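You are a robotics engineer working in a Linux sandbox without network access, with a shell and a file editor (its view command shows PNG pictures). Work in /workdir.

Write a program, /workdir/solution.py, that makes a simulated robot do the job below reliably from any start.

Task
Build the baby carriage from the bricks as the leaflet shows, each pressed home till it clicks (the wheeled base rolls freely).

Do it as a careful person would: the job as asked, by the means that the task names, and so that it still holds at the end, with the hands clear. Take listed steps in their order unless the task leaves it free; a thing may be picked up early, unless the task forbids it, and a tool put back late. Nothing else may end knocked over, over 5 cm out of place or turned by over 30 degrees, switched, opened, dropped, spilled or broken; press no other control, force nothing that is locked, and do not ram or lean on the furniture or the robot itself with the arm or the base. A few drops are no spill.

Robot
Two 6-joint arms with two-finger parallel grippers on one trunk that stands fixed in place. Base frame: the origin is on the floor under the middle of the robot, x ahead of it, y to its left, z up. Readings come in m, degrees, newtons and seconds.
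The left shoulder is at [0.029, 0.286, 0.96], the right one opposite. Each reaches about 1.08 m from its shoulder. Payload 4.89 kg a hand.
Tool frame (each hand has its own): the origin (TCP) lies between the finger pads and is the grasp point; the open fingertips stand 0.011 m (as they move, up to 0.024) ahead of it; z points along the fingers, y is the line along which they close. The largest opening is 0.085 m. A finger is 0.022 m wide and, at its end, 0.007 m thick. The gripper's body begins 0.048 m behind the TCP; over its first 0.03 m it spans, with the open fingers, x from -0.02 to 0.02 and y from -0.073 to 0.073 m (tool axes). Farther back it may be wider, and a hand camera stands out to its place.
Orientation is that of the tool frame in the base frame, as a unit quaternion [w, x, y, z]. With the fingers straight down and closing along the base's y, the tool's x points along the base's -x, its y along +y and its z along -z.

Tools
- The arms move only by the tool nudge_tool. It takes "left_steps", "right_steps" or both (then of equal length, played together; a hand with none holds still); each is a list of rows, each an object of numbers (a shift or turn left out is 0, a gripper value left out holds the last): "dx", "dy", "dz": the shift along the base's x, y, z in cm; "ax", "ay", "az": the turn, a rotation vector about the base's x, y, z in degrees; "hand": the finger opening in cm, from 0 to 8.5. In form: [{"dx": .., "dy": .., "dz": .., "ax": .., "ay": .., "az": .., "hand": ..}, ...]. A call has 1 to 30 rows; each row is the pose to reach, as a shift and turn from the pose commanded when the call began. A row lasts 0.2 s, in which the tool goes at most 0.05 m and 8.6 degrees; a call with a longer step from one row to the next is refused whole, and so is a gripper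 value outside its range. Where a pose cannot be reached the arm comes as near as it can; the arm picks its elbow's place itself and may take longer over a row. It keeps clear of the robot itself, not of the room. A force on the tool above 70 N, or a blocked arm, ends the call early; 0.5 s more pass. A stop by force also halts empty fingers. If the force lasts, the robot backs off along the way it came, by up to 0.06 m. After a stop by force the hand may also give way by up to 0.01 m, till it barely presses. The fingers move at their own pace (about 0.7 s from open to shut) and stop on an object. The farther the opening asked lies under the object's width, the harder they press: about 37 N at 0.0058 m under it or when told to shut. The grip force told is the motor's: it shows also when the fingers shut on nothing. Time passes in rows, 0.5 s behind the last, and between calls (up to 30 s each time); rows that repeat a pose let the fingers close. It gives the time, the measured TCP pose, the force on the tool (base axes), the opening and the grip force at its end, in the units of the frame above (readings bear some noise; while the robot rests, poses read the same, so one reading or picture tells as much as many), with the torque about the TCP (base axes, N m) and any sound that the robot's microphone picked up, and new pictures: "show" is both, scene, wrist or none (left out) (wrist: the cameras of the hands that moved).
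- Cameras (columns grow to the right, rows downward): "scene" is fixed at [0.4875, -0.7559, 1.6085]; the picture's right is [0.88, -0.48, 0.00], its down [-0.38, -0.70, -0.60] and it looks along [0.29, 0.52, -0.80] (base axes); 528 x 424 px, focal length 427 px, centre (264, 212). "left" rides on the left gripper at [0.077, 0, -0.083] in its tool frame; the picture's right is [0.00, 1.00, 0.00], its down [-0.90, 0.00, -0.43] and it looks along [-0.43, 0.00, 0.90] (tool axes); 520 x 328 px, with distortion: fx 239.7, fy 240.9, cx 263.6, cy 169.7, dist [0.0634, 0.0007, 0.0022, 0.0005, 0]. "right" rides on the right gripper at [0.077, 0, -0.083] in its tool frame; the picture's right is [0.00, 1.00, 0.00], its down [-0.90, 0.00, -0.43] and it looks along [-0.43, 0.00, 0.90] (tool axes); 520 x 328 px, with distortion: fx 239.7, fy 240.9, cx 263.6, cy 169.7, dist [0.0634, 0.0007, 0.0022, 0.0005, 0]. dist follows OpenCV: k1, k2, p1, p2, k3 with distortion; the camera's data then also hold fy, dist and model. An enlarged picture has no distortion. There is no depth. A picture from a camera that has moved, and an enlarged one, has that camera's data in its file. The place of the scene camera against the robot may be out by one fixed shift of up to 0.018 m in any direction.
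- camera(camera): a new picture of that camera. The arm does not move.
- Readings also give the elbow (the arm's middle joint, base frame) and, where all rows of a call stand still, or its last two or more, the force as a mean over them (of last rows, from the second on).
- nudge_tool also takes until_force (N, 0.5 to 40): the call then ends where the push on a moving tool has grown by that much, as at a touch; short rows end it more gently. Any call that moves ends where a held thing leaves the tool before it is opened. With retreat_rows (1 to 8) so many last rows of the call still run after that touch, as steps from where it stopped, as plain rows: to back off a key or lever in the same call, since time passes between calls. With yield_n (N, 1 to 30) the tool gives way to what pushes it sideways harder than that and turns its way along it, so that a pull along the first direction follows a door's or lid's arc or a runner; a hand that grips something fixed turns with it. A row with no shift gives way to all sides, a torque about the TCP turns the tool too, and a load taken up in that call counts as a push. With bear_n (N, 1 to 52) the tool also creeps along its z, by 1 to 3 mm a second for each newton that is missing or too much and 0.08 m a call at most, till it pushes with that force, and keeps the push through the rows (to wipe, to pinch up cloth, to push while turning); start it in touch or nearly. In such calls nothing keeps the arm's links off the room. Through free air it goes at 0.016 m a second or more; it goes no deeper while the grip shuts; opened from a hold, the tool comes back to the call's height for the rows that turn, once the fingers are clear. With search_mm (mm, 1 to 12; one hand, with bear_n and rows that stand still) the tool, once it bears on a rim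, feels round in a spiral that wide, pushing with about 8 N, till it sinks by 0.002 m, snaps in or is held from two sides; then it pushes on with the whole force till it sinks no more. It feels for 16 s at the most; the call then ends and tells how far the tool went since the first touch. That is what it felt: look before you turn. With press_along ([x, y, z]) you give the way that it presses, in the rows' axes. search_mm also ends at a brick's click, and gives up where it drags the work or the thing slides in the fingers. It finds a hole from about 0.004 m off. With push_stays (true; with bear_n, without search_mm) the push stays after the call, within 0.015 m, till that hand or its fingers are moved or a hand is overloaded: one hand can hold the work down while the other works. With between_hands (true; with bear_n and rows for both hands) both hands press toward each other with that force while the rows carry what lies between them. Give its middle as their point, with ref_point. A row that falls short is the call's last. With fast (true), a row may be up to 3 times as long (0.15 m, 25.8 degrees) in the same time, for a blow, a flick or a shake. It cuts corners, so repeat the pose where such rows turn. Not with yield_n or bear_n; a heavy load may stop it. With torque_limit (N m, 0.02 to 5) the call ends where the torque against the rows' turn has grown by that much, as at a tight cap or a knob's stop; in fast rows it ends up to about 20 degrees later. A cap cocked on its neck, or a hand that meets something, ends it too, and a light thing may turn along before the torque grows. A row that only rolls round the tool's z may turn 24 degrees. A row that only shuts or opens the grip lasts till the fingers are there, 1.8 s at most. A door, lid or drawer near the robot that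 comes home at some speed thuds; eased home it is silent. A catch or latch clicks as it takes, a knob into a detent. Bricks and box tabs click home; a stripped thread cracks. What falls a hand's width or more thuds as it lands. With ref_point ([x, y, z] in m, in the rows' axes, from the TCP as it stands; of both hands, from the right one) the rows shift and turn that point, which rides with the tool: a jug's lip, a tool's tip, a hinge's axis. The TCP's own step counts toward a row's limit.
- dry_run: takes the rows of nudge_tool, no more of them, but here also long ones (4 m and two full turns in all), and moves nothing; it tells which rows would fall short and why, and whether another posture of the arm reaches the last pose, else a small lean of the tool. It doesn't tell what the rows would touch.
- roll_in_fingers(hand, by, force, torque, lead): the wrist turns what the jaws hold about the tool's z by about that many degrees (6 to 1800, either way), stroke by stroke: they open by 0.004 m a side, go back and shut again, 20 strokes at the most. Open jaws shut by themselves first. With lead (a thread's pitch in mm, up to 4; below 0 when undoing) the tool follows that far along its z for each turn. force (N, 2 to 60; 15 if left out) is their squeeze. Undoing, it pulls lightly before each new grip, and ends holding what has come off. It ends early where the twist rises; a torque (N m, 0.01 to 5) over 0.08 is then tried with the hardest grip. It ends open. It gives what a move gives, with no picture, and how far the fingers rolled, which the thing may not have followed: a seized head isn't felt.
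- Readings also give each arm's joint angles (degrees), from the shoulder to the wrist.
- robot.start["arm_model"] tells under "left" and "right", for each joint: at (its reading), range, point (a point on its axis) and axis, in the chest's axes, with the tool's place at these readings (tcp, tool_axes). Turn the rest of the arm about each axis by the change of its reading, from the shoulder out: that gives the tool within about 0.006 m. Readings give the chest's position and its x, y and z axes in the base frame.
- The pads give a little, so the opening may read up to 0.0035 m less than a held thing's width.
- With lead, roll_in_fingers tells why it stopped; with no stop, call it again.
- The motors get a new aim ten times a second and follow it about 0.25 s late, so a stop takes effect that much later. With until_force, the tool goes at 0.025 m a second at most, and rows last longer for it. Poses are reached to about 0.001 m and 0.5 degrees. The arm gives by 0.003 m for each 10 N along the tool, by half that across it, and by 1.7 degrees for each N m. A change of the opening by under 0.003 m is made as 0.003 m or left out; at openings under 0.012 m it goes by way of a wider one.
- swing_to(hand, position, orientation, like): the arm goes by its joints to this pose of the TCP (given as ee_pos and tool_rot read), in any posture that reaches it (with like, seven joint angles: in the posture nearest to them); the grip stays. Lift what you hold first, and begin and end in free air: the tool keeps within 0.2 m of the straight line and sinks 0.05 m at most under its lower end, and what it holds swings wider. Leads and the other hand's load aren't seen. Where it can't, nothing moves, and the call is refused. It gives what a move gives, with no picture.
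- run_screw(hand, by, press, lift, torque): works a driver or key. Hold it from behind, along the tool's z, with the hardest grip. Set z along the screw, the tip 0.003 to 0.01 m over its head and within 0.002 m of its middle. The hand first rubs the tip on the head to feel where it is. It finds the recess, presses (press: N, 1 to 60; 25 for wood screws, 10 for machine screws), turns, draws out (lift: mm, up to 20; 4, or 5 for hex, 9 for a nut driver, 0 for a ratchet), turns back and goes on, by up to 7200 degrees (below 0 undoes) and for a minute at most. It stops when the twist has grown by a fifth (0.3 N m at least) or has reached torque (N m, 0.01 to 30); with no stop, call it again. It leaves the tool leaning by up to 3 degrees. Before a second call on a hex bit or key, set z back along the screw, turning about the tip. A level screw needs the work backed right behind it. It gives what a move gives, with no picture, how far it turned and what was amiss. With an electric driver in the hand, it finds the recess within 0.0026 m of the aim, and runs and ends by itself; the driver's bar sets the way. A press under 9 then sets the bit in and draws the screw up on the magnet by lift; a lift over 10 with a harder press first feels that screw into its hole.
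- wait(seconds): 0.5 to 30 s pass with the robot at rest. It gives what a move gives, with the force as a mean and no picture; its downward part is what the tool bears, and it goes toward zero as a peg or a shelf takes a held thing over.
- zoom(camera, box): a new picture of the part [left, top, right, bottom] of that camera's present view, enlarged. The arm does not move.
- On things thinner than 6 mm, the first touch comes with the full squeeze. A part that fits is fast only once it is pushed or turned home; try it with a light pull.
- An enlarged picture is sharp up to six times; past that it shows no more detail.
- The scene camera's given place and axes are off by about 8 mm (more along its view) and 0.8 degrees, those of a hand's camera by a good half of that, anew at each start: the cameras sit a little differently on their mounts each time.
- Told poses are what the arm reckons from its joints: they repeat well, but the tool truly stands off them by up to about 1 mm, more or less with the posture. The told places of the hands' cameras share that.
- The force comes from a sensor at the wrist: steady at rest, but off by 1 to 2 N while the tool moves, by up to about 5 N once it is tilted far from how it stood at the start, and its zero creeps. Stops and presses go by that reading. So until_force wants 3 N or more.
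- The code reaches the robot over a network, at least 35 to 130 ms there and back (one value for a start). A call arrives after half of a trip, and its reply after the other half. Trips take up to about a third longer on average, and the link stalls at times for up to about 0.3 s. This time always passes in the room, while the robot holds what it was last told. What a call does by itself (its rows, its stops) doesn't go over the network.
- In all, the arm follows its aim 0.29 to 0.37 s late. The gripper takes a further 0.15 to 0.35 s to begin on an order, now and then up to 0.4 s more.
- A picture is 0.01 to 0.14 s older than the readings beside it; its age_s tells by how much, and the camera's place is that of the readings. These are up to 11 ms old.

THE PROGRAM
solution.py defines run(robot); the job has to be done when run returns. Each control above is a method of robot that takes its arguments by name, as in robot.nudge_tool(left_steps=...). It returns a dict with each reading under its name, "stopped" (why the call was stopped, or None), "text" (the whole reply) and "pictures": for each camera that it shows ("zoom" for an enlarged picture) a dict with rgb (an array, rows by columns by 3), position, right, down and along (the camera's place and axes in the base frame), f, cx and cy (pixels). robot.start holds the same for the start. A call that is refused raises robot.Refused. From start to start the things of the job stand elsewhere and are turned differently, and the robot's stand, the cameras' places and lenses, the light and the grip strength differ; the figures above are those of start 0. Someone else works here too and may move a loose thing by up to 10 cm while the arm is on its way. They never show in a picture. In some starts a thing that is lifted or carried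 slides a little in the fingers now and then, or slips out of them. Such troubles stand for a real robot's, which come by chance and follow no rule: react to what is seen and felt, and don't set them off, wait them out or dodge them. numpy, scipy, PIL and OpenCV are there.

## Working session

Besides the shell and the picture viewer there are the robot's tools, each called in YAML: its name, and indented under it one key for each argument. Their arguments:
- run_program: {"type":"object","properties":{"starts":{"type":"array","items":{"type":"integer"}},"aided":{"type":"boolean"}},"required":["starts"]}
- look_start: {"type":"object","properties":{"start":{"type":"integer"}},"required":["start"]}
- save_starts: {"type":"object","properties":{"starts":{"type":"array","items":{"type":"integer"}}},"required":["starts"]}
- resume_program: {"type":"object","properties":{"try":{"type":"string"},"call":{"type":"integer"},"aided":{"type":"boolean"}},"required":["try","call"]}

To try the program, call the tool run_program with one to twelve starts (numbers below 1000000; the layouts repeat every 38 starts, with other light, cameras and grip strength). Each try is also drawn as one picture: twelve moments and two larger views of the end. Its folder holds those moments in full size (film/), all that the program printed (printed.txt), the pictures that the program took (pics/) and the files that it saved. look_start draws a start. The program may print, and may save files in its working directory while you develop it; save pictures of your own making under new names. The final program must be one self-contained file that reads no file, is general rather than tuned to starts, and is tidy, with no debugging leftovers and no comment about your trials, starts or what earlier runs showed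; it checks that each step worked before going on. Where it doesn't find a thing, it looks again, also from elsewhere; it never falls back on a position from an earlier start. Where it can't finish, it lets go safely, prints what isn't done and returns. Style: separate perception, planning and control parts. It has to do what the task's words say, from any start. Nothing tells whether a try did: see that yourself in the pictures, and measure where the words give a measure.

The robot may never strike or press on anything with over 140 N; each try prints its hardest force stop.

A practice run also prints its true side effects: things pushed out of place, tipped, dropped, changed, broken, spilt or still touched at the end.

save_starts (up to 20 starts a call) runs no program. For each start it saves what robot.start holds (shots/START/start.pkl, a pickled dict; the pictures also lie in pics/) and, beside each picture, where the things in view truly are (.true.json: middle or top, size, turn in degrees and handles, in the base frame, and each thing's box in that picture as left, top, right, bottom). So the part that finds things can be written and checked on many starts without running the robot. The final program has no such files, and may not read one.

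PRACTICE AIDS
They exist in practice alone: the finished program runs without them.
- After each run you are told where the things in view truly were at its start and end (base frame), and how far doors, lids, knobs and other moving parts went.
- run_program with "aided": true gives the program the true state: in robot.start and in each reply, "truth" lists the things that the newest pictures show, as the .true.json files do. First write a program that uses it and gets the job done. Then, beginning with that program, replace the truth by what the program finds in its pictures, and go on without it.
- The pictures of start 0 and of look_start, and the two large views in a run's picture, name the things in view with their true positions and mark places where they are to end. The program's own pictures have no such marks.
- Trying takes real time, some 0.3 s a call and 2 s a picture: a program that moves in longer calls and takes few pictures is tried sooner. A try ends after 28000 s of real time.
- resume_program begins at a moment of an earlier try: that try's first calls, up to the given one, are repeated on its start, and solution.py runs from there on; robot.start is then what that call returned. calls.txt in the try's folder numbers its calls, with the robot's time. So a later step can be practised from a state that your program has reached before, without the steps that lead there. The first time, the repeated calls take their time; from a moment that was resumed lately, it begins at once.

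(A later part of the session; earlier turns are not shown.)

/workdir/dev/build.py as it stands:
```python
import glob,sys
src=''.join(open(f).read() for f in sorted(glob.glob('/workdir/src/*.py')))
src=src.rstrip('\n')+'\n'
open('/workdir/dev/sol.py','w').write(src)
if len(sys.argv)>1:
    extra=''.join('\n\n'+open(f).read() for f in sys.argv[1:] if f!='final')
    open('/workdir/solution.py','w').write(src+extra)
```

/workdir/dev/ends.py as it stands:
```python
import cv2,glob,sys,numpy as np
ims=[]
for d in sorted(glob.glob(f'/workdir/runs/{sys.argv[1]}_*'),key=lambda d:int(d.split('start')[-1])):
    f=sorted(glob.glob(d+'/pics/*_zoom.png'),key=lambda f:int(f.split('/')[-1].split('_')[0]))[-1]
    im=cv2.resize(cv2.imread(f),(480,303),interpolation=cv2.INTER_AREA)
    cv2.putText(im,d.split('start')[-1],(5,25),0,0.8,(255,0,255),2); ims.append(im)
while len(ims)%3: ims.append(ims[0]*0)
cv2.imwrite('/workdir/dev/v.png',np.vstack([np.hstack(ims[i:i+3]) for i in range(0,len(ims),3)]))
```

run_program:
  starts: [112,113,114,115,116,117,118,119,120,121,122,123]
  aided: false

```text
start 112: the program ran to its end; ended at 786 s after 473 calls; force stops 0; side effects: none; picture: runs/028_start112/film.png
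truly, at the start (base frame, m): grey wheeled base middle [0.916, -0.174, 0.758], turned 49.0 degrees; red two-by-two brick middle [0.829, -0.555, 0.752], turned 49.0 degrees; red two-by-two brick middle [0.781, -0.125, 0.752], turned 68.0 degrees; orange round brick middle [0.647, 0.238, 0.752], turned 68.0 degrees; white two-by-six building plate middle [0.795, -0.39, 0.745], turned -102.0 degrees; blue two-by-four brick middle [0.832, 0.175, 0.752], turned 171.0 degrees; blue two-by-four brick middle [0.696, -0.246, 0.752], turned 127.0 degrees; light blue two-by-two brick middle [1.01, 0.14, 0.752], turned -47.0 degrees; yellow two-by-four brick middle [0.799, 0.258, 0.752], turned -142.0 degrees; light blue two-by-two brick middle [0.72, -0.616, 0.752], turned 175.0 degrees; pink two-by-two building plate middle [0.668, 0.06, 0.745], turned -97.0 degrees; red two-by-two brick middle [0.904, 0.104, 0.752], turned -101.0 degrees; light green two-by-four brick middle [0.77, 0.065, 0.752], turned -44.0 degrees; red two-by-two brick middle [0.676, -0.34, 0.752], turned -120.0 degrees; light green two-by-three brick middle [0.67, 0.156, 0.752], turned 141.0 degrees; light green two-by-two sloped brick middle [0.731, -0.457, 0.752], turned -64.0 degrees
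truly, at the end (base frame, m): grey wheeled base middle [0.721, -0.078, 0.758], turned 58.0 degrees; red two-by-two brick middle [0.713, -0.092, 0.784], turned -32.0 degrees; red two-by-two brick middle [0.697, -0.12, 0.867], turned 148.0 degrees; orange round brick middle [0.688, -0.132, 0.784], turned -31.0 degrees; white two-by-six building plate middle [0.73, -0.064, 0.797], turned -122.0 degrees; blue two-by-four brick middle [0.713, -0.092, 0.809], turned 58.0 degrees; blue two-by-four brick middle [0.747, -0.037, 0.809], turned -122.0 degrees; light blue two-by-two brick middle [0.755, -0.024, 0.829], turned -32.0 degrees; yellow two-by-four brick middle [0.73, -0.065, 0.829], turned -122.0 degrees; light blue two-by-two brick middle [0.705, -0.105, 0.829], turned 58.0 degrees; pink two-by-two building plate middle [0.722, -0.078, 0.841], turned 148.0 degrees; red two-by-two brick middle [0.705, -0.106, 0.848], turned 148.0 degrees; light green two-by-four brick middle [0.747, -0.037, 0.848], turned 58.0 degrees; red two-by-two brick middle [0.746, -0.037, 0.784], turned -32.0 degrees; light green two-by-three brick middle [0.734, -0.058, 0.867], turned -122.0 degrees; light green two-by-two sloped brick middle [0.756, -0.024, 0.867], turned 58.0 degrees
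moving the green 2x3 slope
moving the wheeled base
moving the light blue 2x2 brick
moving the red 2x2 brick
moving the black 2x4 brick
the carriage is built

start 113: the program ran to its end; ended at 885 s after 533 calls; force stops 0; side effects: none; picture: runs/028_start113/film.png
truly, at the start (base frame, m): grey wheeled base middle [0.714, -0.092, 0.758], turned -3.0 degrees; red two-by-two brick middle [0.622, -0.368, 0.752], turned -27.0 degrees; red two-by-two brick middle [0.764, 0.12, 0.752], turned 52.0 degrees; orange round brick middle [0.748, 0.299, 0.752], turned 175.0 degrees; white two-by-six building plate middle [0.923, -0.199, 0.745], turned -115.0 degrees; blue two-by-four brick middle [0.842, 0.113, 0.752], turned -125.0 degrees; blue two-by-four brick middle [0.676, -0.197, 0.752], turned 158.0 degrees; light blue two-by-two brick middle [0.745, 0.385, 0.752], turned -2.0 degrees; yellow two-by-four brick middle [0.648, 0.273, 0.752], turned -122.0 degrees; light blue two-by-two brick middle [0.744, -0.275, 0.752], turned -104.0 degrees; pink two-by-two building plate middle [0.765, 0.189, 0.745], turned -170.0 degrees; red two-by-two brick middle [0.879, 0.235, 0.752], turned -8.0 degrees; light green two-by-four brick middle [0.932, 0.006, 0.752], turned -38.0 degrees; red two-by-two brick middle [0.856, -0.3, 0.752], turned 70.0 degrees; light green two-by-three brick middle [0.777, 0.467, 0.752], turned -143.0 degrees; light green two-by-two sloped brick middle [0.678, -0.468, 0.752], turned -155.0 degrees
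truly, at the end (base frame, m): grey wheeled base middle [0.725, -0.078, 0.758], turned -136.0 degrees; red two-by-two brick middle [0.714, -0.089, 0.784], turned -136.0 degrees; red two-by-two brick middle [0.703, -0.1, 0.848], turned -46.0 degrees; orange round brick middle [0.679, -0.122, 0.784], turned 44.0 degrees; white two-by-six building plate middle [0.737, -0.066, 0.797], turned -136.0 degrees; blue two-by-four brick middle [0.714, -0.089, 0.809], turned 44.0 degrees; blue two-by-four brick middle [0.76, -0.044, 0.809], turned -136.0 degrees; light blue two-by-two brick middle [0.702, -0.1, 0.828], turned -136.0 degrees; yellow two-by-four brick middle [0.737, -0.067, 0.829], turned -136.0 degrees; light blue two-by-two brick middle [0.771, -0.033, 0.829], turned -46.0 degrees; pink two-by-two building plate middle [0.725, -0.078, 0.841], turned 44.0 degrees; red two-by-two brick middle [0.691, -0.112, 0.867], turned -136.0 degrees; light green two-by-four brick middle [0.76, -0.044, 0.848], turned 44.0 degrees; red two-by-two brick middle [0.76, -0.044, 0.784], turned 134.0 degrees; light green two-by-three brick middle [0.743, -0.061, 0.867], turned -136.0 degrees; light green two-by-two sloped brick middle [0.771, -0.033, 0.867], turned 44.0 degrees
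moving the wheeled base
moving the blue 2x4 brick
trouble: the yellow 2x4 brick slipped out of the fingers
moving the green 2x4 brick
trouble: the green 2x4 brick is not in the fingers as it should be
trouble: the green 2x4 brick met something on its way down
moving the black 2x4 brick
the carriage is built

start 114: the program ran to its end; ended at 830 s after 544 calls; force stops 0; side effects: none; picture: runs/028_start114/film.png
truly, at the start (base frame, m): grey wheeled base middle [0.855, -0.144, 0.758], turned -145.0 degrees; red two-by-two brick middle [0.919, -0.408, 0.752], turned 99.0 degrees; red two-by-two brick middle [0.761, -0.513, 0.752], turned -14.0 degrees; orange round brick middle [0.791, 0.134, 0.752], turned 101.0 degrees; white two-by-six building plate middle [0.819, -0.313, 0.745], turned -156.0 degrees; blue two-by-four brick middle [0.906, 0.229, 0.752], turned -32.0 degrees; blue two-by-four brick middle [0.936, -0.293, 0.752], turned 47.0 degrees; light blue two-by-two brick middle [0.676, -0.108, 0.752], turned -153.0 degrees; yellow two-by-four brick middle [0.803, 0.015, 0.752], turned 74.0 degrees; light blue two-by-two brick middle [0.896, -0.517, 0.752], turned 69.0 degrees; pink two-by-two building plate middle [0.69, -0.02, 0.745], turned 178.0 degrees; red two-by-two brick middle [0.687, 0.043, 0.752], turned 93.0 degrees; light green two-by-four brick middle [0.695, 0.202, 0.752], turned 103.0 degrees; red two-by-two brick middle [0.686, -0.593, 0.752], turned 93.0 degrees; light green two-by-three brick middle [0.819, 0.2, 0.752], turned 154.0 degrees; light green two-by-two sloped brick middle [0.8, -0.621, 0.752], turned 7.0 degrees
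truly, at the end (base frame, m): grey wheeled base middle [0.765, -0.054, 0.758], turned -137.0 degrees; red two-by-two brick middle [0.731, -0.087, 0.867], turned -47.0 degrees; red two-by-two brick middle [0.754, -0.065, 0.784], turned -137.0 degrees; orange round brick middle [0.719, -0.098, 0.784], turned -47.0 degrees; white two-by-six building plate middle [0.777, -0.043, 0.797], turned -137.0 degrees; blue two-by-four brick middle [0.754, -0.065, 0.809], turned -137.0 degrees; blue two-by-four brick middle [0.8, -0.021, 0.809], turned 43.0 degrees; light blue two-by-two brick middle [0.742, -0.076, 0.828], turned 43.0 degrees; yellow two-by-four brick middle [0.777, -0.043, 0.829], turned 43.0 degrees; light blue two-by-two brick middle [0.812, -0.01, 0.829], turned 133.0 degrees; pink two-by-two building plate middle [0.766, -0.054, 0.841], turned -137.0 degrees; red two-by-two brick middle [0.8, -0.021, 0.784], turned 133.0 degrees; light green two-by-four brick middle [0.801, -0.021, 0.848], turned -137.0 degrees; red two-by-two brick middle [0.742, -0.076, 0.848], turned -47.0 degrees; light green two-by-three brick middle [0.783, -0.038, 0.867], turned -137.0 degrees; light green two-by-two sloped brick middle [0.812, -0.01, 0.867], turned 43.0 degrees
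moving the yellow 2x4 brick
moving the light blue 2x2 brick
moving the wheeled base
moving the pink 2x2 plate
moving the green 2x3 slope
the carriage is built

start 115: the program ran to its end; ended at 870 s after 510 calls; force stops 0; side effects: none; picture: runs/028_start115/film.png
truly, at the start (base frame, m): grey wheeled base middle [0.878, -0.209, 0.758], turned -96.0 degrees; red two-by-two brick middle [0.634, -0.283, 0.752], turned -68.0 degrees; red two-by-two brick middle [0.74, -0.318, 0.752], turned -2.0 degrees; orange round brick middle [0.791, 0.557, 0.752], turned -45.0 degrees; white two-by-six building plate middle [0.894, -0.063, 0.745], turned 132.0 degrees; blue two-by-four brick middle [0.885, 0.079, 0.752], turned -64.0 degrees; blue two-by-four brick middle [0.637, -0.072, 0.752], turned 162.0 degrees; light blue two-by-two brick middle [0.838, 0.268, 0.752], turned -41.0 degrees; yellow two-by-four brick middle [0.709, 0.08, 0.752], turned -6.0 degrees; light blue two-by-two brick middle [0.774, -0.463, 0.752], turned 9.0 degrees; pink two-by-two building plate middle [0.881, 0.179, 0.745], turned 167.0 degrees; red two-by-two brick middle [0.801, 0.034, 0.752], turned 105.0 degrees; light green two-by-four brick middle [1.017, 0.346, 0.752], turned 149.0 degrees; red two-by-two brick middle [0.73, -0.058, 0.752], turned 140.0 degrees; light green two-by-three brick middle [0.818, 0.197, 0.752], turned -28.0 degrees; light green two-by-two sloped brick middle [0.696, -0.498, 0.752], turned 169.0 degrees
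truly, at the end (base frame, m): grey wheeled base middle [0.747, -0.075, 0.758], turned -121.0 degrees; red two-by-two brick middle [0.732, -0.103, 0.848], turned 149.0 degrees; red two-by-two brick middle [0.739, -0.089, 0.784], turned -121.0 degrees; orange round brick middle [0.715, -0.13, 0.784], turned 149.0 degrees; white two-by-six building plate middle [0.756, -0.062, 0.797], turned -121.0 degrees; blue two-by-four brick middle [0.772, -0.034, 0.809], turned 60.0 degrees; blue two-by-four brick middle [0.739, -0.089, 0.809], turned 59.0 degrees; light blue two-by-two brick middle [0.78, -0.02, 0.829], turned 60.0 degrees; yellow two-by-four brick middle [0.756, -0.062, 0.829], turned 59.0 degrees; light blue two-by-two brick middle [0.732, -0.103, 0.829], turned -121.0 degrees; pink two-by-two building plate middle [0.748, -0.076, 0.841], turned 60.0 degrees; red two-by-two brick middle [0.724, -0.117, 0.867], turned -31.0 degrees; light green two-by-four brick middle [0.772, -0.034, 0.848], turned -120.0 degrees; red two-by-two brick middle [0.772, -0.034, 0.784], turned -121.0 degrees; light green two-by-three brick middle [0.76, -0.055, 0.867], turned 60.0 degrees; light green two-by-two sloped brick middle [0.781, -0.021, 0.867], turned 60.0 degrees
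moving the red 2x2 brick
moving the wheeled base
moving the red 2x2 brick
moving the green 2x4 brick
moving the green 2x2 slope
the carriage is built

start 116: the program ran to its end; ended at 796 s after 516 calls; force stops 0; side effects: none; picture: runs/028_start116/film.png
truly, at the start (base frame, m): grey wheeled base middle [0.815, -0.092, 0.758], turned 77.0 degrees; red two-by-two brick middle [0.653, -0.062, 0.752], turned -115.0 degrees; red two-by-two brick middle [0.936, -0.158, 0.752], turned 78.0 degrees; orange round brick middle [0.694, 0.053, 0.752], turned -144.0 degrees; white two-by-six building plate middle [0.934, -0.287, 0.745], turned 102.0 degrees; blue two-by-four brick middle [0.783, 0.285, 0.752], turned 57.0 degrees; blue two-by-four brick middle [0.72, -0.279, 0.752], turned 0.0 degrees; light blue two-by-two brick middle [0.79, 0.366, 0.752], turned -102.0 degrees; yellow two-by-four brick middle [0.956, -0.061, 0.752], turned -88.0 degrees; light blue two-by-two brick middle [0.707, -0.378, 0.752], turned -107.0 degrees; pink two-by-two building plate middle [0.709, 0.223, 0.745], turned -18.0 degrees; red two-by-two brick middle [0.782, 0.076, 0.752], turned -123.0 degrees; light green two-by-four brick middle [0.822, 0.433, 0.752], turned -43.0 degrees; red two-by-two brick middle [0.711, -0.21, 0.752], turned -176.0 degrees; light green two-by-three brick middle [0.844, 0.1, 0.752], turned -92.0 degrees; light green two-by-two sloped brick middle [0.646, -0.224, 0.752], turned -48.0 degrees
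truly, at the end (base frame, m): grey wheeled base middle [0.765, -0.053, 0.758], turned 61.0 degrees; red two-by-two brick middle [0.788, -0.011, 0.784], turned -29.0 degrees; red two-by-two brick middle [0.743, -0.095, 0.867], turned -29.0 degrees; orange round brick middle [0.734, -0.109, 0.784], turned 61.0 degrees; white two-by-six building plate middle [0.773, -0.039, 0.797], turned -119.0 degrees; blue two-by-four brick middle [0.789, -0.011, 0.809], turned 61.0 degrees; blue two-by-four brick middle [0.758, -0.067, 0.809], turned -119.0 degrees; light blue two-by-two brick middle [0.797, 0.003, 0.829], turned -29.0 degrees; yellow two-by-four brick middle [0.773, -0.039, 0.829], turned -119.0 degrees; light blue two-by-two brick middle [0.75, -0.081, 0.829], turned 151.0 degrees; pink two-by-two building plate middle [0.766, -0.053, 0.841], turned -119.0 degrees; red two-by-two brick middle [0.75, -0.081, 0.848], turned 151.0 degrees; light green two-by-four brick middle [0.789, -0.011, 0.848], turned 61.0 degrees; red two-by-two brick middle [0.757, -0.067, 0.784], turned 61.0 degrees; light green two-by-three brick middle [0.777, -0.032, 0.867], turned 61.0 degrees; light green two-by-two sloped brick middle [0.797, 0.003, 0.867], turned 61.0 degrees
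moving the wheeled base
moving the yellow 2x4 brick
trouble: the fingers did not close on the green 2x2 slope
the carriage is built

start 117: the program ran to its end; ended at 877 s after 528 calls; force stops 0; side effects: none; picture: runs/028_start117/film.png
truly, at the start (base frame, m): grey wheeled base middle [0.852, -0.13, 0.758], turned -91.0 degrees; red two-by-two brick middle [0.922, -0.262, 0.752], turned -147.0 degrees; red two-by-two brick middle [0.798, 0.002, 0.752], turned 12.0 degrees; orange round brick middle [0.778, 0.341, 0.752], turned -165.0 degrees; white two-by-six building plate middle [0.795, -0.361, 0.745], turned -45.0 degrees; blue two-by-four brick middle [0.916, 0.361, 0.752], turned 131.0 degrees; blue two-by-four brick middle [0.956, 0.038, 0.752], turned 88.0 degrees; light blue two-by-two brick middle [0.682, 0.412, 0.752], turned -166.0 degrees; yellow two-by-four brick middle [0.841, 0.202, 0.752], turned 137.0 degrees; light blue two-by-two brick middle [0.711, 0.007, 0.752], turned -86.0 degrees; pink two-by-two building plate middle [0.959, 0.189, 0.745], turned -66.0 degrees; red two-by-two brick middle [0.879, 0.493, 0.752], turned 102.0 degrees; light green two-by-four brick middle [0.648, 0.062, 0.752], turned -97.0 degrees; red two-by-two brick middle [0.758, -0.128, 0.752], turned 61.0 degrees; light green two-by-three brick middle [0.76, 0.25, 0.752], turned -164.0 degrees; light green two-by-two sloped brick middle [0.694, -0.363, 0.752], turned 38.0 degrees
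truly, at the end (base frame, m): grey wheeled base middle [0.706, 0.139, 0.758], turned -44.0 degrees; red two-by-two brick middle [0.741, 0.106, 0.867], turned 136.0 degrees; red two-by-two brick middle [0.73, 0.117, 0.848], turned -44.0 degrees; orange round brick middle [0.752, 0.094, 0.784], turned 136.0 degrees; white two-by-six building plate middle [0.695, 0.15, 0.797], turned 136.0 degrees; blue two-by-four brick middle [0.718, 0.128, 0.809], turned 136.0 degrees; blue two-by-four brick middle [0.672, 0.172, 0.809], turned 136.0 degrees; light blue two-by-two brick middle [0.73, 0.117, 0.829], turned 136.0 degrees; yellow two-by-four brick middle [0.695, 0.15, 0.829], turned -44.0 degrees; light blue two-by-two brick middle [0.661, 0.184, 0.829], turned 46.0 degrees; pink two-by-two building plate middle [0.707, 0.139, 0.841], turned -134.0 degrees; red two-by-two brick middle [0.718, 0.128, 0.784], turned 46.0 degrees; light green two-by-four brick middle [0.672, 0.172, 0.848], turned -44.0 degrees; red two-by-two brick middle [0.672, 0.172, 0.784], turned -134.0 degrees; light green two-by-three brick middle [0.69, 0.156, 0.867], turned -44.0 degrees; light green two-by-two sloped brick middle [0.661, 0.184, 0.867], turned 136.0 degrees
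moving the black 2x4 brick
moving the wheeled base
moving the blue 2x4 brick
moving the pink 2x2 plate
the carriage is built

start 118: the program ran to its end; ended at 790 s after 518 calls; force stops 0; side effects: none; picture: runs/028_start118/film.png
truly, at the start (base frame, m): grey wheeled base middle [0.841, -0.061, 0.758], turned -8.0 degrees; red two-by-two brick middle [0.656, -0.283, 0.752], turned -36.0 degrees; red two-by-two brick middle [0.973, -0.437, 0.752], turned 27.0 degrees; orange round brick middle [0.715, 0.153, 0.752], turned 24.0 degrees; white two-by-six building plate middle [0.748, -0.221, 0.745], turned -36.0 degrees; blue two-by-four brick middle [0.907, 0.221, 0.752], turned -89.0 degrees; blue two-by-four brick middle [0.764, -0.524, 0.752], turned 28.0 degrees; light blue two-by-two brick middle [0.676, -0.026, 0.752], turned -5.0 degrees; yellow two-by-four brick middle [0.759, 0.234, 0.752], turned -121.0 degrees; light blue two-by-two brick middle [0.908, -0.291, 0.752], turned 70.0 degrees; pink two-by-two building plate middle [0.835, 0.147, 0.745], turned 65.0 degrees; red two-by-two brick middle [0.895, 0.15, 0.752], turned -87.0 degrees; light green two-by-four brick middle [0.698, -0.097, 0.752], turned 140.0 degrees; red two-by-two brick middle [0.808, -0.418, 0.752], turned -162.0 degrees; light green two-by-three brick middle [0.973, 0.16, 0.752], turned 45.0 degrees; light green two-by-two sloped brick middle [0.991, -0.123, 0.752], turned 35.0 degrees
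truly, at the end (base frame, m): grey wheeled base middle [0.759, 0.003, 0.758], turned -74.0 degrees; red two-by-two brick middle [0.746, 0.05, 0.784], turned 106.0 degrees; red two-by-two brick middle [0.773, -0.043, 0.867], turned -75.0 degrees; orange round brick middle [0.776, -0.058, 0.784], turned -74.0 degrees; white two-by-six building plate middle [0.755, 0.019, 0.797], turned 106.0 degrees; blue two-by-four brick middle [0.746, 0.05, 0.809], turned 106.0 degrees; blue two-by-four brick middle [0.764, -0.012, 0.809], turned -74.0 degrees; light blue two-by-two brick middle [0.768, -0.027, 0.828], turned -74.0 degrees; yellow two-by-four brick middle [0.755, 0.019, 0.829], turned -74.0 degrees; light blue two-by-two brick middle [0.742, 0.065, 0.829], turned -164.0 degrees; pink two-by-two building plate middle [0.759, 0.004, 0.841], turned 16.0 degrees; red two-by-two brick middle [0.768, -0.027, 0.848], turned -164.0 degrees; light green two-by-four brick middle [0.746, 0.05, 0.848], turned -74.0 degrees; red two-by-two brick middle [0.763, -0.012, 0.784], turned 106.0 degrees; light green two-by-three brick middle [0.753, 0.027, 0.867], turned 106.0 degrees; light green two-by-two sloped brick middle [0.742, 0.065, 0.867], turned 106.0 degrees
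moving the wheeled base
moving the green 2x3 brick
moving the green 2x2 slope
the carriage is built

start 119: the program ran to its end; ended at 838 s after 549 calls; force stops 0; side effects: none; picture: runs/028_start119/film.png
truly, at the start (base frame, m): grey wheeled base middle [0.852, -0.22, 0.758], turned 93.0 degrees; red two-by-two brick middle [0.76, -0.215, 0.752], turned -30.0 degrees; red two-by-two brick middle [0.805, -0.543, 0.752], turned -179.0 degrees; orange round brick middle [0.703, -0.176, 0.752], turned -1.0 degrees; white two-by-six building plate middle [0.885, -0.439, 0.745], turned -106.0 degrees; blue two-by-four brick middle [0.913, -0.08, 0.752], turned 164.0 degrees; blue two-by-four brick middle [0.696, -0.292, 0.752], turned -5.0 degrees; light blue two-by-two brick middle [0.717, -0.051, 0.752], turned 50.0 degrees; yellow two-by-four brick middle [0.95, 0.119, 0.752], turned 37.0 degrees; light blue two-by-two brick middle [0.741, -0.701, 0.752], turned -83.0 degrees; pink two-by-two building plate middle [0.745, 0.195, 0.745], turned 159.0 degrees; red two-by-two brick middle [0.85, 0.03, 0.752], turned -138.0 degrees; light green two-by-four brick middle [0.717, 0.087, 0.752], turned -34.0 degrees; red two-by-two brick middle [0.779, -0.344, 0.752], turned 103.0 degrees; light green two-by-three brick middle [0.952, -0.276, 0.752], turned -123.0 degrees; light green two-by-two sloped brick middle [0.741, -0.416, 0.752], turned 142.0 degrees
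truly, at the end (base frame, m): grey wheeled base middle [0.767, -0.044, 0.758], turned 56.0 degrees; red two-by-two brick middle [0.749, -0.071, 0.848], turned -124.0 degrees; red two-by-two brick middle [0.793, -0.004, 0.784], turned -124.0 degrees; orange round brick middle [0.731, -0.097, 0.784], turned -124.0 degrees; white two-by-six building plate middle [0.775, -0.03, 0.797], turned -124.0 degrees; blue two-by-four brick middle [0.793, -0.004, 0.809], turned -124.0 degrees; blue two-by-four brick middle [0.758, -0.057, 0.809], turned -124.0 degrees; light blue two-by-two brick middle [0.749, -0.07, 0.828], turned -34.0 degrees; yellow two-by-four brick middle [0.776, -0.03, 0.829], turned 56.0 degrees; light blue two-by-two brick middle [0.802, 0.01, 0.829], turned -33.0 degrees; pink two-by-two building plate middle [0.767, -0.044, 0.841], turned 56.0 degrees; red two-by-two brick middle [0.74, -0.084, 0.867], turned 146.0 degrees; light green two-by-four brick middle [0.793, -0.004, 0.848], turned 57.0 degrees; red two-by-two brick middle [0.758, -0.057, 0.784], turned -34.0 degrees; light green two-by-three brick middle [0.78, -0.024, 0.867], turned -123.0 degrees; light green two-by-two sloped brick middle [0.802, 0.009, 0.867], turned 57.0 degrees
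moving the light blue 2x2 brick
moving the wheeled base
moving the yellow 2x4 brick
moving the red 2x2 brick
trouble: the fingers did not close on the green 2x3 brick
the carriage is built

start 120: the program ran to its end; ended at 861 s after 519 calls; force stops 1, the hardest at 70 N; side effects: none; picture: runs/028_start120/film.png
truly, at the start (base frame, m): grey wheeled base middle [0.909, -0.195, 0.758], turned 135.0 degrees; red two-by-two brick middle [0.796, -0.036, 0.752], turned -61.0 degrees; red two-by-two brick middle [0.718, -0.037, 0.752], turned -143.0 degrees; orange round brick middle [0.669, 0.043, 0.752], turned -169.0 degrees; white two-by-six building plate middle [0.737, -0.181, 0.745], turned 56.0 degrees; blue two-by-four brick middle [0.966, 0.327, 0.752], turned 91.0 degrees; blue two-by-four brick middle [0.883, -0.034, 0.752], turned 4.0 degrees; light blue two-by-two brick middle [0.877, 0.297, 0.752], turned 157.0 degrees; yellow two-by-four brick middle [0.731, 0.037, 0.752], turned -106.0 degrees; light blue two-by-two brick middle [0.768, -0.317, 0.752], turned 82.0 degrees; pink two-by-two building plate middle [0.795, 0.141, 0.745], turned -60.0 degrees; red two-by-two brick middle [0.71, 0.337, 0.752], turned -84.0 degrees; light green two-by-four brick middle [0.802, 0.34, 0.752], turned -25.0 degrees; red two-by-two brick middle [0.901, -0.358, 0.752], turned -152.0 degrees; light green two-by-three brick middle [0.721, 0.173, 0.752], turned 147.0 degrees; light green two-by-two sloped brick middle [0.712, -0.354, 0.752], turned 175.0 degrees
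truly, at the end (base frame, m): grey wheeled base middle [0.742, 0.081, 0.758], turned 121.0 degrees; red two-by-two brick middle [0.767, 0.039, 0.867], turned 121.0 degrees; red two-by-two brick middle [0.717, 0.122, 0.784], turned -59.0 degrees; orange round brick middle [0.774, 0.026, 0.784], turned 121.0 degrees; white two-by-six building plate middle [0.733, 0.094, 0.797], turned 121.0 degrees; blue two-by-four brick middle [0.717, 0.122, 0.809], turned 121.0 degrees; blue two-by-four brick middle [0.75, 0.067, 0.809], turned -59.0 degrees; light blue two-by-two brick middle [0.709, 0.136, 0.829], turned -59.0 degrees; yellow two-by-four brick middle [0.734, 0.094, 0.829], turned -59.0 degrees; light blue two-by-two brick middle [0.758, 0.053, 0.828], turned 31.0 degrees; pink two-by-two building plate middle [0.742, 0.081, 0.841], turned -149.0 degrees; red two-by-two brick middle [0.75, 0.067, 0.784], turned -149.0 degrees; light green two-by-four brick middle [0.717, 0.122, 0.848], turned 121.0 degrees; red two-by-two brick middle [0.759, 0.053, 0.848], turned 121.0 degrees; light green two-by-three brick middle [0.73, 0.101, 0.867], turned 121.0 degrees; light green two-by-two sloped brick middle [0.709, 0.136, 0.867], turned 121.0 degrees
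moving the yellow 2x4 brick
moving the green 2x3 brick
moving the wheeled base
moving the green 2x2 slope
moving the black 2x4 brick
the carriage is built

start 121: the program ran to its end; ended at 772 s after 446 calls; force stops 0; side effects: none; picture: runs/028_start121/film.png
truly, at the start (base frame, m): grey wheeled base middle [0.766, 0.043, 0.758], turned 88.0 degrees; red two-by-two brick middle [0.747, -0.413, 0.752], turned 52.0 degrees; red two-by-two brick middle [0.794, -0.192, 0.752], turned 22.0 degrees; orange round brick middle [0.819, 0.224, 0.752], turned 150.0 degrees; white two-by-six building plate middle [0.768, -0.102, 0.745], turned 25.0 degrees; blue two-by-four brick middle [1.009, 0.26, 0.752], turned -160.0 degrees; blue two-by-four brick middle [0.655, -0.194, 0.752], turned 176.0 degrees; light blue two-by-two brick middle [0.635, 0.306, 0.752], turned -139.0 degrees; yellow two-by-four brick middle [0.895, 0.145, 0.752], turned 168.0 degrees; light blue two-by-two brick middle [0.905, -0.455, 0.752], turned 68.0 degrees; pink two-by-two building plate middle [0.642, 0.158, 0.745], turned -161.0 degrees; red two-by-two brick middle [0.755, 0.3, 0.752], turned -83.0 degrees; light green two-by-four brick middle [0.955, 0.351, 0.752], turned -175.0 degrees; red two-by-two brick middle [0.637, -0.252, 0.752], turned 39.0 degrees; light green two-by-three brick middle [0.918, 0.015, 0.752], turned 102.0 degrees; light green two-by-two sloped brick middle [0.873, -0.188, 0.752], turned 1.0 degrees
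truly, at the end (base frame, m): grey wheeled base middle [0.766, 0.034, 0.758], turned 136.0 degrees; red two-by-two brick middle [0.789, 0.011, 0.848], turned 46.0 degrees; red two-by-two brick middle [0.731, 0.067, 0.784], turned 136.0 degrees; orange round brick middle [0.812, -0.011, 0.784], turned 136.0 degrees; white two-by-six building plate middle [0.754, 0.045, 0.796], turned 136.0 degrees; blue two-by-four brick middle [0.731, 0.067, 0.809], turned -44.0 degrees; blue two-by-four brick middle [0.777, 0.023, 0.809], turned 136.0 degrees; light blue two-by-two brick middle [0.789, 0.011, 0.828], turned 136.0 degrees; yellow two-by-four brick middle [0.754, 0.045, 0.829], turned -44.0 degrees; light blue two-by-two brick middle [0.72, 0.078, 0.829], turned -134.0 degrees; pink two-by-two building plate middle [0.766, 0.034, 0.841], turned 136.0 degrees; red two-by-two brick middle [0.777, 0.022, 0.784], turned -134.0 degrees; light green two-by-four brick middle [0.731, 0.067, 0.848], turned -44.0 degrees; red two-by-two brick middle [0.8, 0.0, 0.867], turned -44.0 degrees; light green two-by-three brick middle [0.749, 0.05, 0.867], turned -44.0 degrees; light green two-by-two sloped brick middle [0.72, 0.078, 0.867], turned 136.0 degrees
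moving the wheeled base
moving the green 2x3 brick
moving the blue 2x4 brick
the carriage is built

start 122: the program ran to its end; ended at 814 s after 469 calls; force stops 0; side effects: none; picture: runs/028_start122/film.png
truly, at the start (base frame, m): grey wheeled base middle [0.865, -0.086, 0.758], turned -162.0 degrees; red two-by-two brick middle [0.703, -0.229, 0.752], turned 29.0 degrees; red two-by-two brick middle [0.912, -0.303, 0.752], turned 156.0 degrees; orange round brick middle [0.834, 0.3, 0.752], turned 56.0 degrees; white two-by-six building plate middle [0.781, -0.458, 0.745], turned 10.0 degrees; blue two-by-four brick middle [0.938, 0.276, 0.752], turned 53.0 degrees; blue two-by-four brick middle [0.775, -0.26, 0.752], turned 139.0 degrees; light blue two-by-two brick middle [0.736, 0.323, 0.752], turned -119.0 degrees; yellow two-by-four brick middle [0.917, 0.117, 0.752], turned -23.0 degrees; light blue two-by-two brick middle [0.854, -0.281, 0.752], turned -148.0 degrees; pink two-by-two building plate middle [0.718, 0.003, 0.745], turned 110.0 degrees; red two-by-two brick middle [0.884, 0.033, 0.752], turned 23.0 degrees; light green two-by-four brick middle [0.714, 0.468, 0.752], turned 51.0 degrees; red two-by-two brick middle [0.736, -0.112, 0.752], turned 72.0 degrees; light green two-by-three brick middle [0.79, 0.025, 0.752], turned -14.0 degrees; light green two-by-two sloped brick middle [0.672, -0.123, 0.752], turned -74.0 degrees
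truly, at the end (base frame, m): grey wheeled base middle [0.722, 0.045, 0.758], turned -105.0 degrees; red two-by-two brick middle [0.718, 0.029, 0.784], turned -105.0 degrees; red two-by-two brick middle [0.714, 0.013, 0.848], turned 74.0 degrees; orange round brick middle [0.705, -0.017, 0.784], turned -15.0 degrees; white two-by-six building plate middle [0.727, 0.06, 0.797], turned 75.0 degrees; blue two-by-four brick middle [0.735, 0.091, 0.809], turned 74.0 degrees; blue two-by-four brick middle [0.718, 0.029, 0.809], turned 75.0 degrees; light blue two-by-two brick middle [0.74, 0.106, 0.829], turned -15.0 degrees; yellow two-by-four brick middle [0.727, 0.06, 0.829], turned 75.0 degrees; light blue two-by-two brick middle [0.714, 0.014, 0.829], turned 75.0 degrees; pink two-by-two building plate middle [0.723, 0.044, 0.841], turned -106.0 degrees; light green two-by-four brick middle [0.736, 0.091, 0.848], turned 75.0 degrees; red two-by-two brick middle [0.735, 0.091, 0.784], turned 164.0 degrees; light green two-by-three brick middle [0.729, 0.067, 0.867], turned -105.0 degrees; light green two-by-two sloped brick middle [0.74, 0.106, 0.867], turned 75.0 degrees; black two-by-four brick middle [0.71, -0.002, 0.886], turned 165.0 degrees
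moving the pink 2x2 plate
moving the wheeled base
trouble: the fingers did not close on the green 2x4 brick
moving the green 2x3 brick
the carriage is built

start 123: the program ran to its end; ended at 810 s after 507 calls; force stops 0; side effects: none; picture: runs/028_start123/film.png
truly, at the start (base frame, m): grey wheeled base middle [0.843, -0.002, 0.758], turned -99.0 degrees; red two-by-two brick middle [0.726, -0.061, 0.752], turned -47.0 degrees; red two-by-two brick middle [0.621, -0.319, 0.752], turned -82.0 degrees; orange round brick middle [0.812, 0.372, 0.752], turned 40.0 degrees; white two-by-six building plate middle [0.745, -0.403, 0.745], turned -162.0 degrees; blue two-by-four brick middle [0.982, 0.443, 0.752], turned 145.0 degrees; blue two-by-four brick middle [0.729, 0.048, 0.752], turned 172.0 degrees; light blue two-by-two brick middle [0.894, 0.219, 0.752], turned -154.0 degrees; yellow two-by-four brick middle [0.678, 0.379, 0.752], turned -176.0 degrees; light blue two-by-two brick middle [0.732, -0.229, 0.752], turned 98.0 degrees; pink two-by-two building plate middle [0.786, 0.124, 0.745], turned 164.0 degrees; red two-by-two brick middle [0.813, 0.247, 0.752], turned -33.0 degrees; light green two-by-four brick middle [0.991, 0.302, 0.752], turned -167.0 degrees; red two-by-two brick middle [0.901, -0.149, 0.752], turned -156.0 degrees; light green two-by-three brick middle [0.637, 0.009, 0.752], turned 79.0 degrees; light green two-by-two sloped brick middle [0.865, -0.308, 0.752], turned -102.0 degrees
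truly, at the end (base frame, m): grey wheeled base middle [0.764, 0.015, 0.758], turned -46.0 degrees; red two-by-two brick middle [0.731, 0.049, 0.784], turned 134.0 degrees; red two-by-two brick middle [0.776, 0.003, 0.784], turned -136.0 degrees; orange round brick middle [0.809, -0.031, 0.784], turned -46.0 degrees; white two-by-six building plate middle [0.753, 0.026, 0.797], turned -46.0 degrees; blue two-by-four brick middle [0.731, 0.049, 0.809], turned -46.0 degrees; blue two-by-four brick middle [0.776, 0.003, 0.809], turned 134.0 degrees; light blue two-by-two brick middle [0.72, 0.061, 0.829], turned -46.0 degrees; yellow two-by-four brick middle [0.753, 0.026, 0.829], turned -46.0 degrees; light blue two-by-two brick middle [0.787, -0.008, 0.828], turned 44.0 degrees; pink two-by-two building plate middle [0.765, 0.015, 0.841], turned 44.0 degrees; red two-by-two brick middle [0.787, -0.008, 0.848], turned -46.0 degrees; light green two-by-four brick middle [0.731, 0.049, 0.848], turned -46.0 degrees; red two-by-two brick middle [0.798, -0.02, 0.867], turned 134.0 degrees; light green two-by-three brick middle [0.748, 0.032, 0.867], turned 134.0 degrees; light green two-by-two sloped brick middle [0.72, 0.061, 0.867], turned 134.0 degrees
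moving the blue 2x4 brick
moving the wheeled base
moving the blue 2x4 brick
moving the green 2x4 brick
the carriage is built
```

```bash
cd /workdir; python3 dev/ends.py 028; head -5 runs/028_start120/calls.txt | cut -c1-300; grep -n -i "70 N\|force on\|above" runs/028_start120/calls.txt | cut -c1-300 | head
```

```text
1 1.8 s nudge_tool
2 1.9 s zoom
3 2.0 s zoom
4 3.8 s nudge_tool
5 4.0 s zoom
```

View /workdir/dev/v.png

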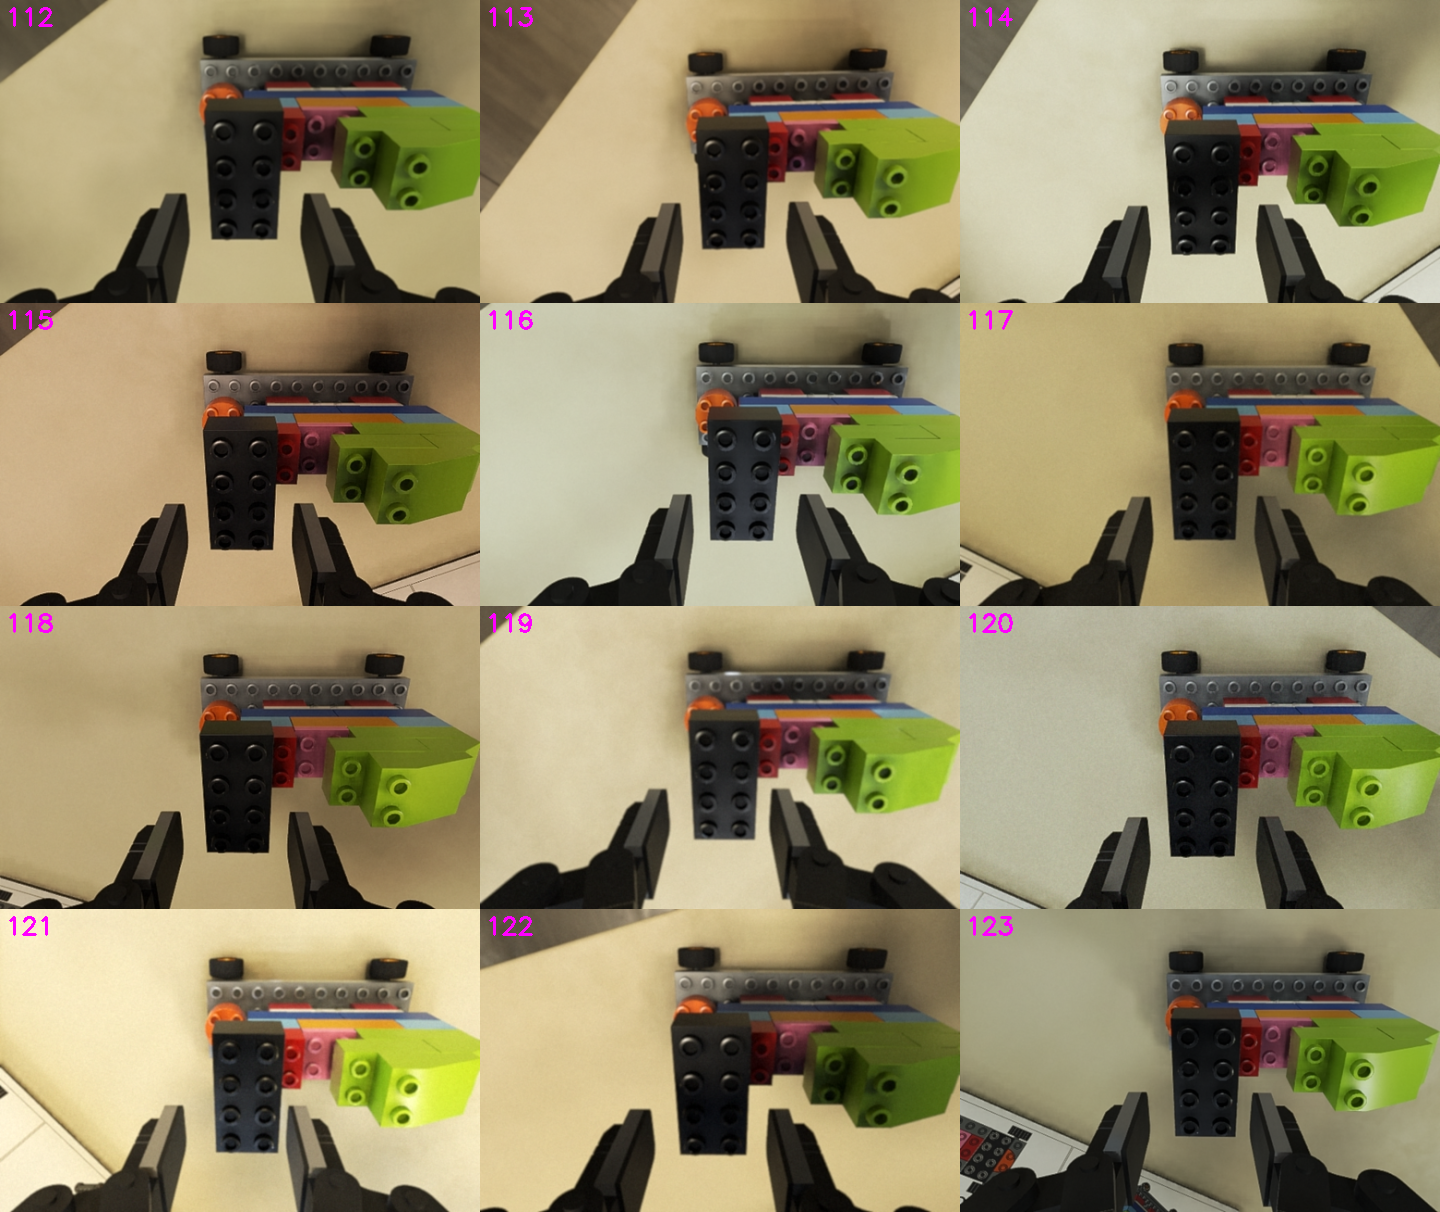

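```bash
cd /workdir; cp solution.py final_v1.py; python3 dev/build.py dev/wrap.py; ls runs/028_start120; cat runs/028_start120/printed.txt; awk '{print $3,$4,$5,$6,$7,$8}' runs/028_start120/calls.txt | sort | uniq -c
```

```text
calls.txt
film
film.png
pics
printed.txt
solution.py
moving the yellow 2x4 brick
moving the green 2x3 brick
moving the wheeled base
moving the green 2x2 slope
moving the black 2x4 brick
the carriage is built
    406 s nudge_tool    
    113 s zoom    
```

run_program:
  starts: [120]
  aided: true

```text
start 120: the program ran to its end; ended at 848 s after 522 calls; force stops 0; side effects: none; picture: runs/029_start120/film.png
truly, at the start (base frame, m): grey wheeled base middle [0.909, -0.195, 0.758], turned 135.0 degrees; red two-by-two brick middle [0.796, -0.036, 0.752], turned -61.0 degrees; red two-by-two brick middle [0.718, -0.037, 0.752], turned -143.0 degrees; orange round brick middle [0.669, 0.043, 0.752], turned -169.0 degrees; white two-by-six building plate middle [0.737, -0.181, 0.745], turned 56.0 degrees; blue two-by-four brick middle [0.966, 0.327, 0.752], turned 91.0 degrees; blue two-by-four brick middle [0.883, -0.034, 0.752], turned 4.0 degrees; light blue two-by-two brick middle [0.877, 0.297, 0.752], turned 157.0 degrees; yellow two-by-four brick middle [0.731, 0.037, 0.752], turned -106.0 degrees; light blue two-by-two brick middle [0.768, -0.317, 0.752], turned 82.0 degrees; pink two-by-two building plate middle [0.795, 0.141, 0.745], turned -60.0 degrees; red two-by-two brick middle [0.71, 0.337, 0.752], turned -84.0 degrees; light green two-by-four brick middle [0.802, 0.34, 0.752], turned -25.0 degrees; red two-by-two brick middle [0.901, -0.358, 0.752], turned -152.0 degrees; light green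 two-by-three brick middle [0.721, 0.173, 0.752], turned 147.0 degrees; light green two-by-two sloped brick middle [0.712, -0.354, 0.752], turned 175.0 degrees
truly, at the end (base frame, m): grey wheeled base middle [0.742, 0.081, 0.758], turned 122.0 degrees; red two-by-two brick middle [0.768, 0.04, 0.867], turned 122.0 degrees; red two-by-two brick middle [0.716, 0.121, 0.784], turned -58.0 degrees; orange round brick middle [0.775, 0.026, 0.784], turned 122.0 degrees; white two-by-six building plate middle [0.733, 0.094, 0.797], turned 122.0 degrees; blue two-by-four brick middle [0.717, 0.121, 0.809], turned 122.0 degrees; blue two-by-four brick middle [0.75, 0.067, 0.809], turned -58.0 degrees; light blue two-by-two brick middle [0.708, 0.135, 0.829], turned -58.0 degrees; yellow two-by-four brick middle [0.734, 0.094, 0.829], turned -58.0 degrees; light blue two-by-two brick middle [0.759, 0.053, 0.829], turned 32.0 degrees; pink two-by-two building plate middle [0.742, 0.081, 0.841], turned -148.0 degrees; red two-by-two brick middle [0.75, 0.067, 0.784], turned -148.0 degrees; light green two-by-four brick middle [0.717, 0.122, 0.848], turned 122.0 degrees; red two-by-two brick middle [0.759, 0.053, 0.848], turned 122.0 degrees; light green two-by-three brick middle [0.73, 0.101, 0.867], turned 122.0 degrees; light green two-by-two sloped brick middle [0.708, 0.135, 0.867], turned 122.0 degrees
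```

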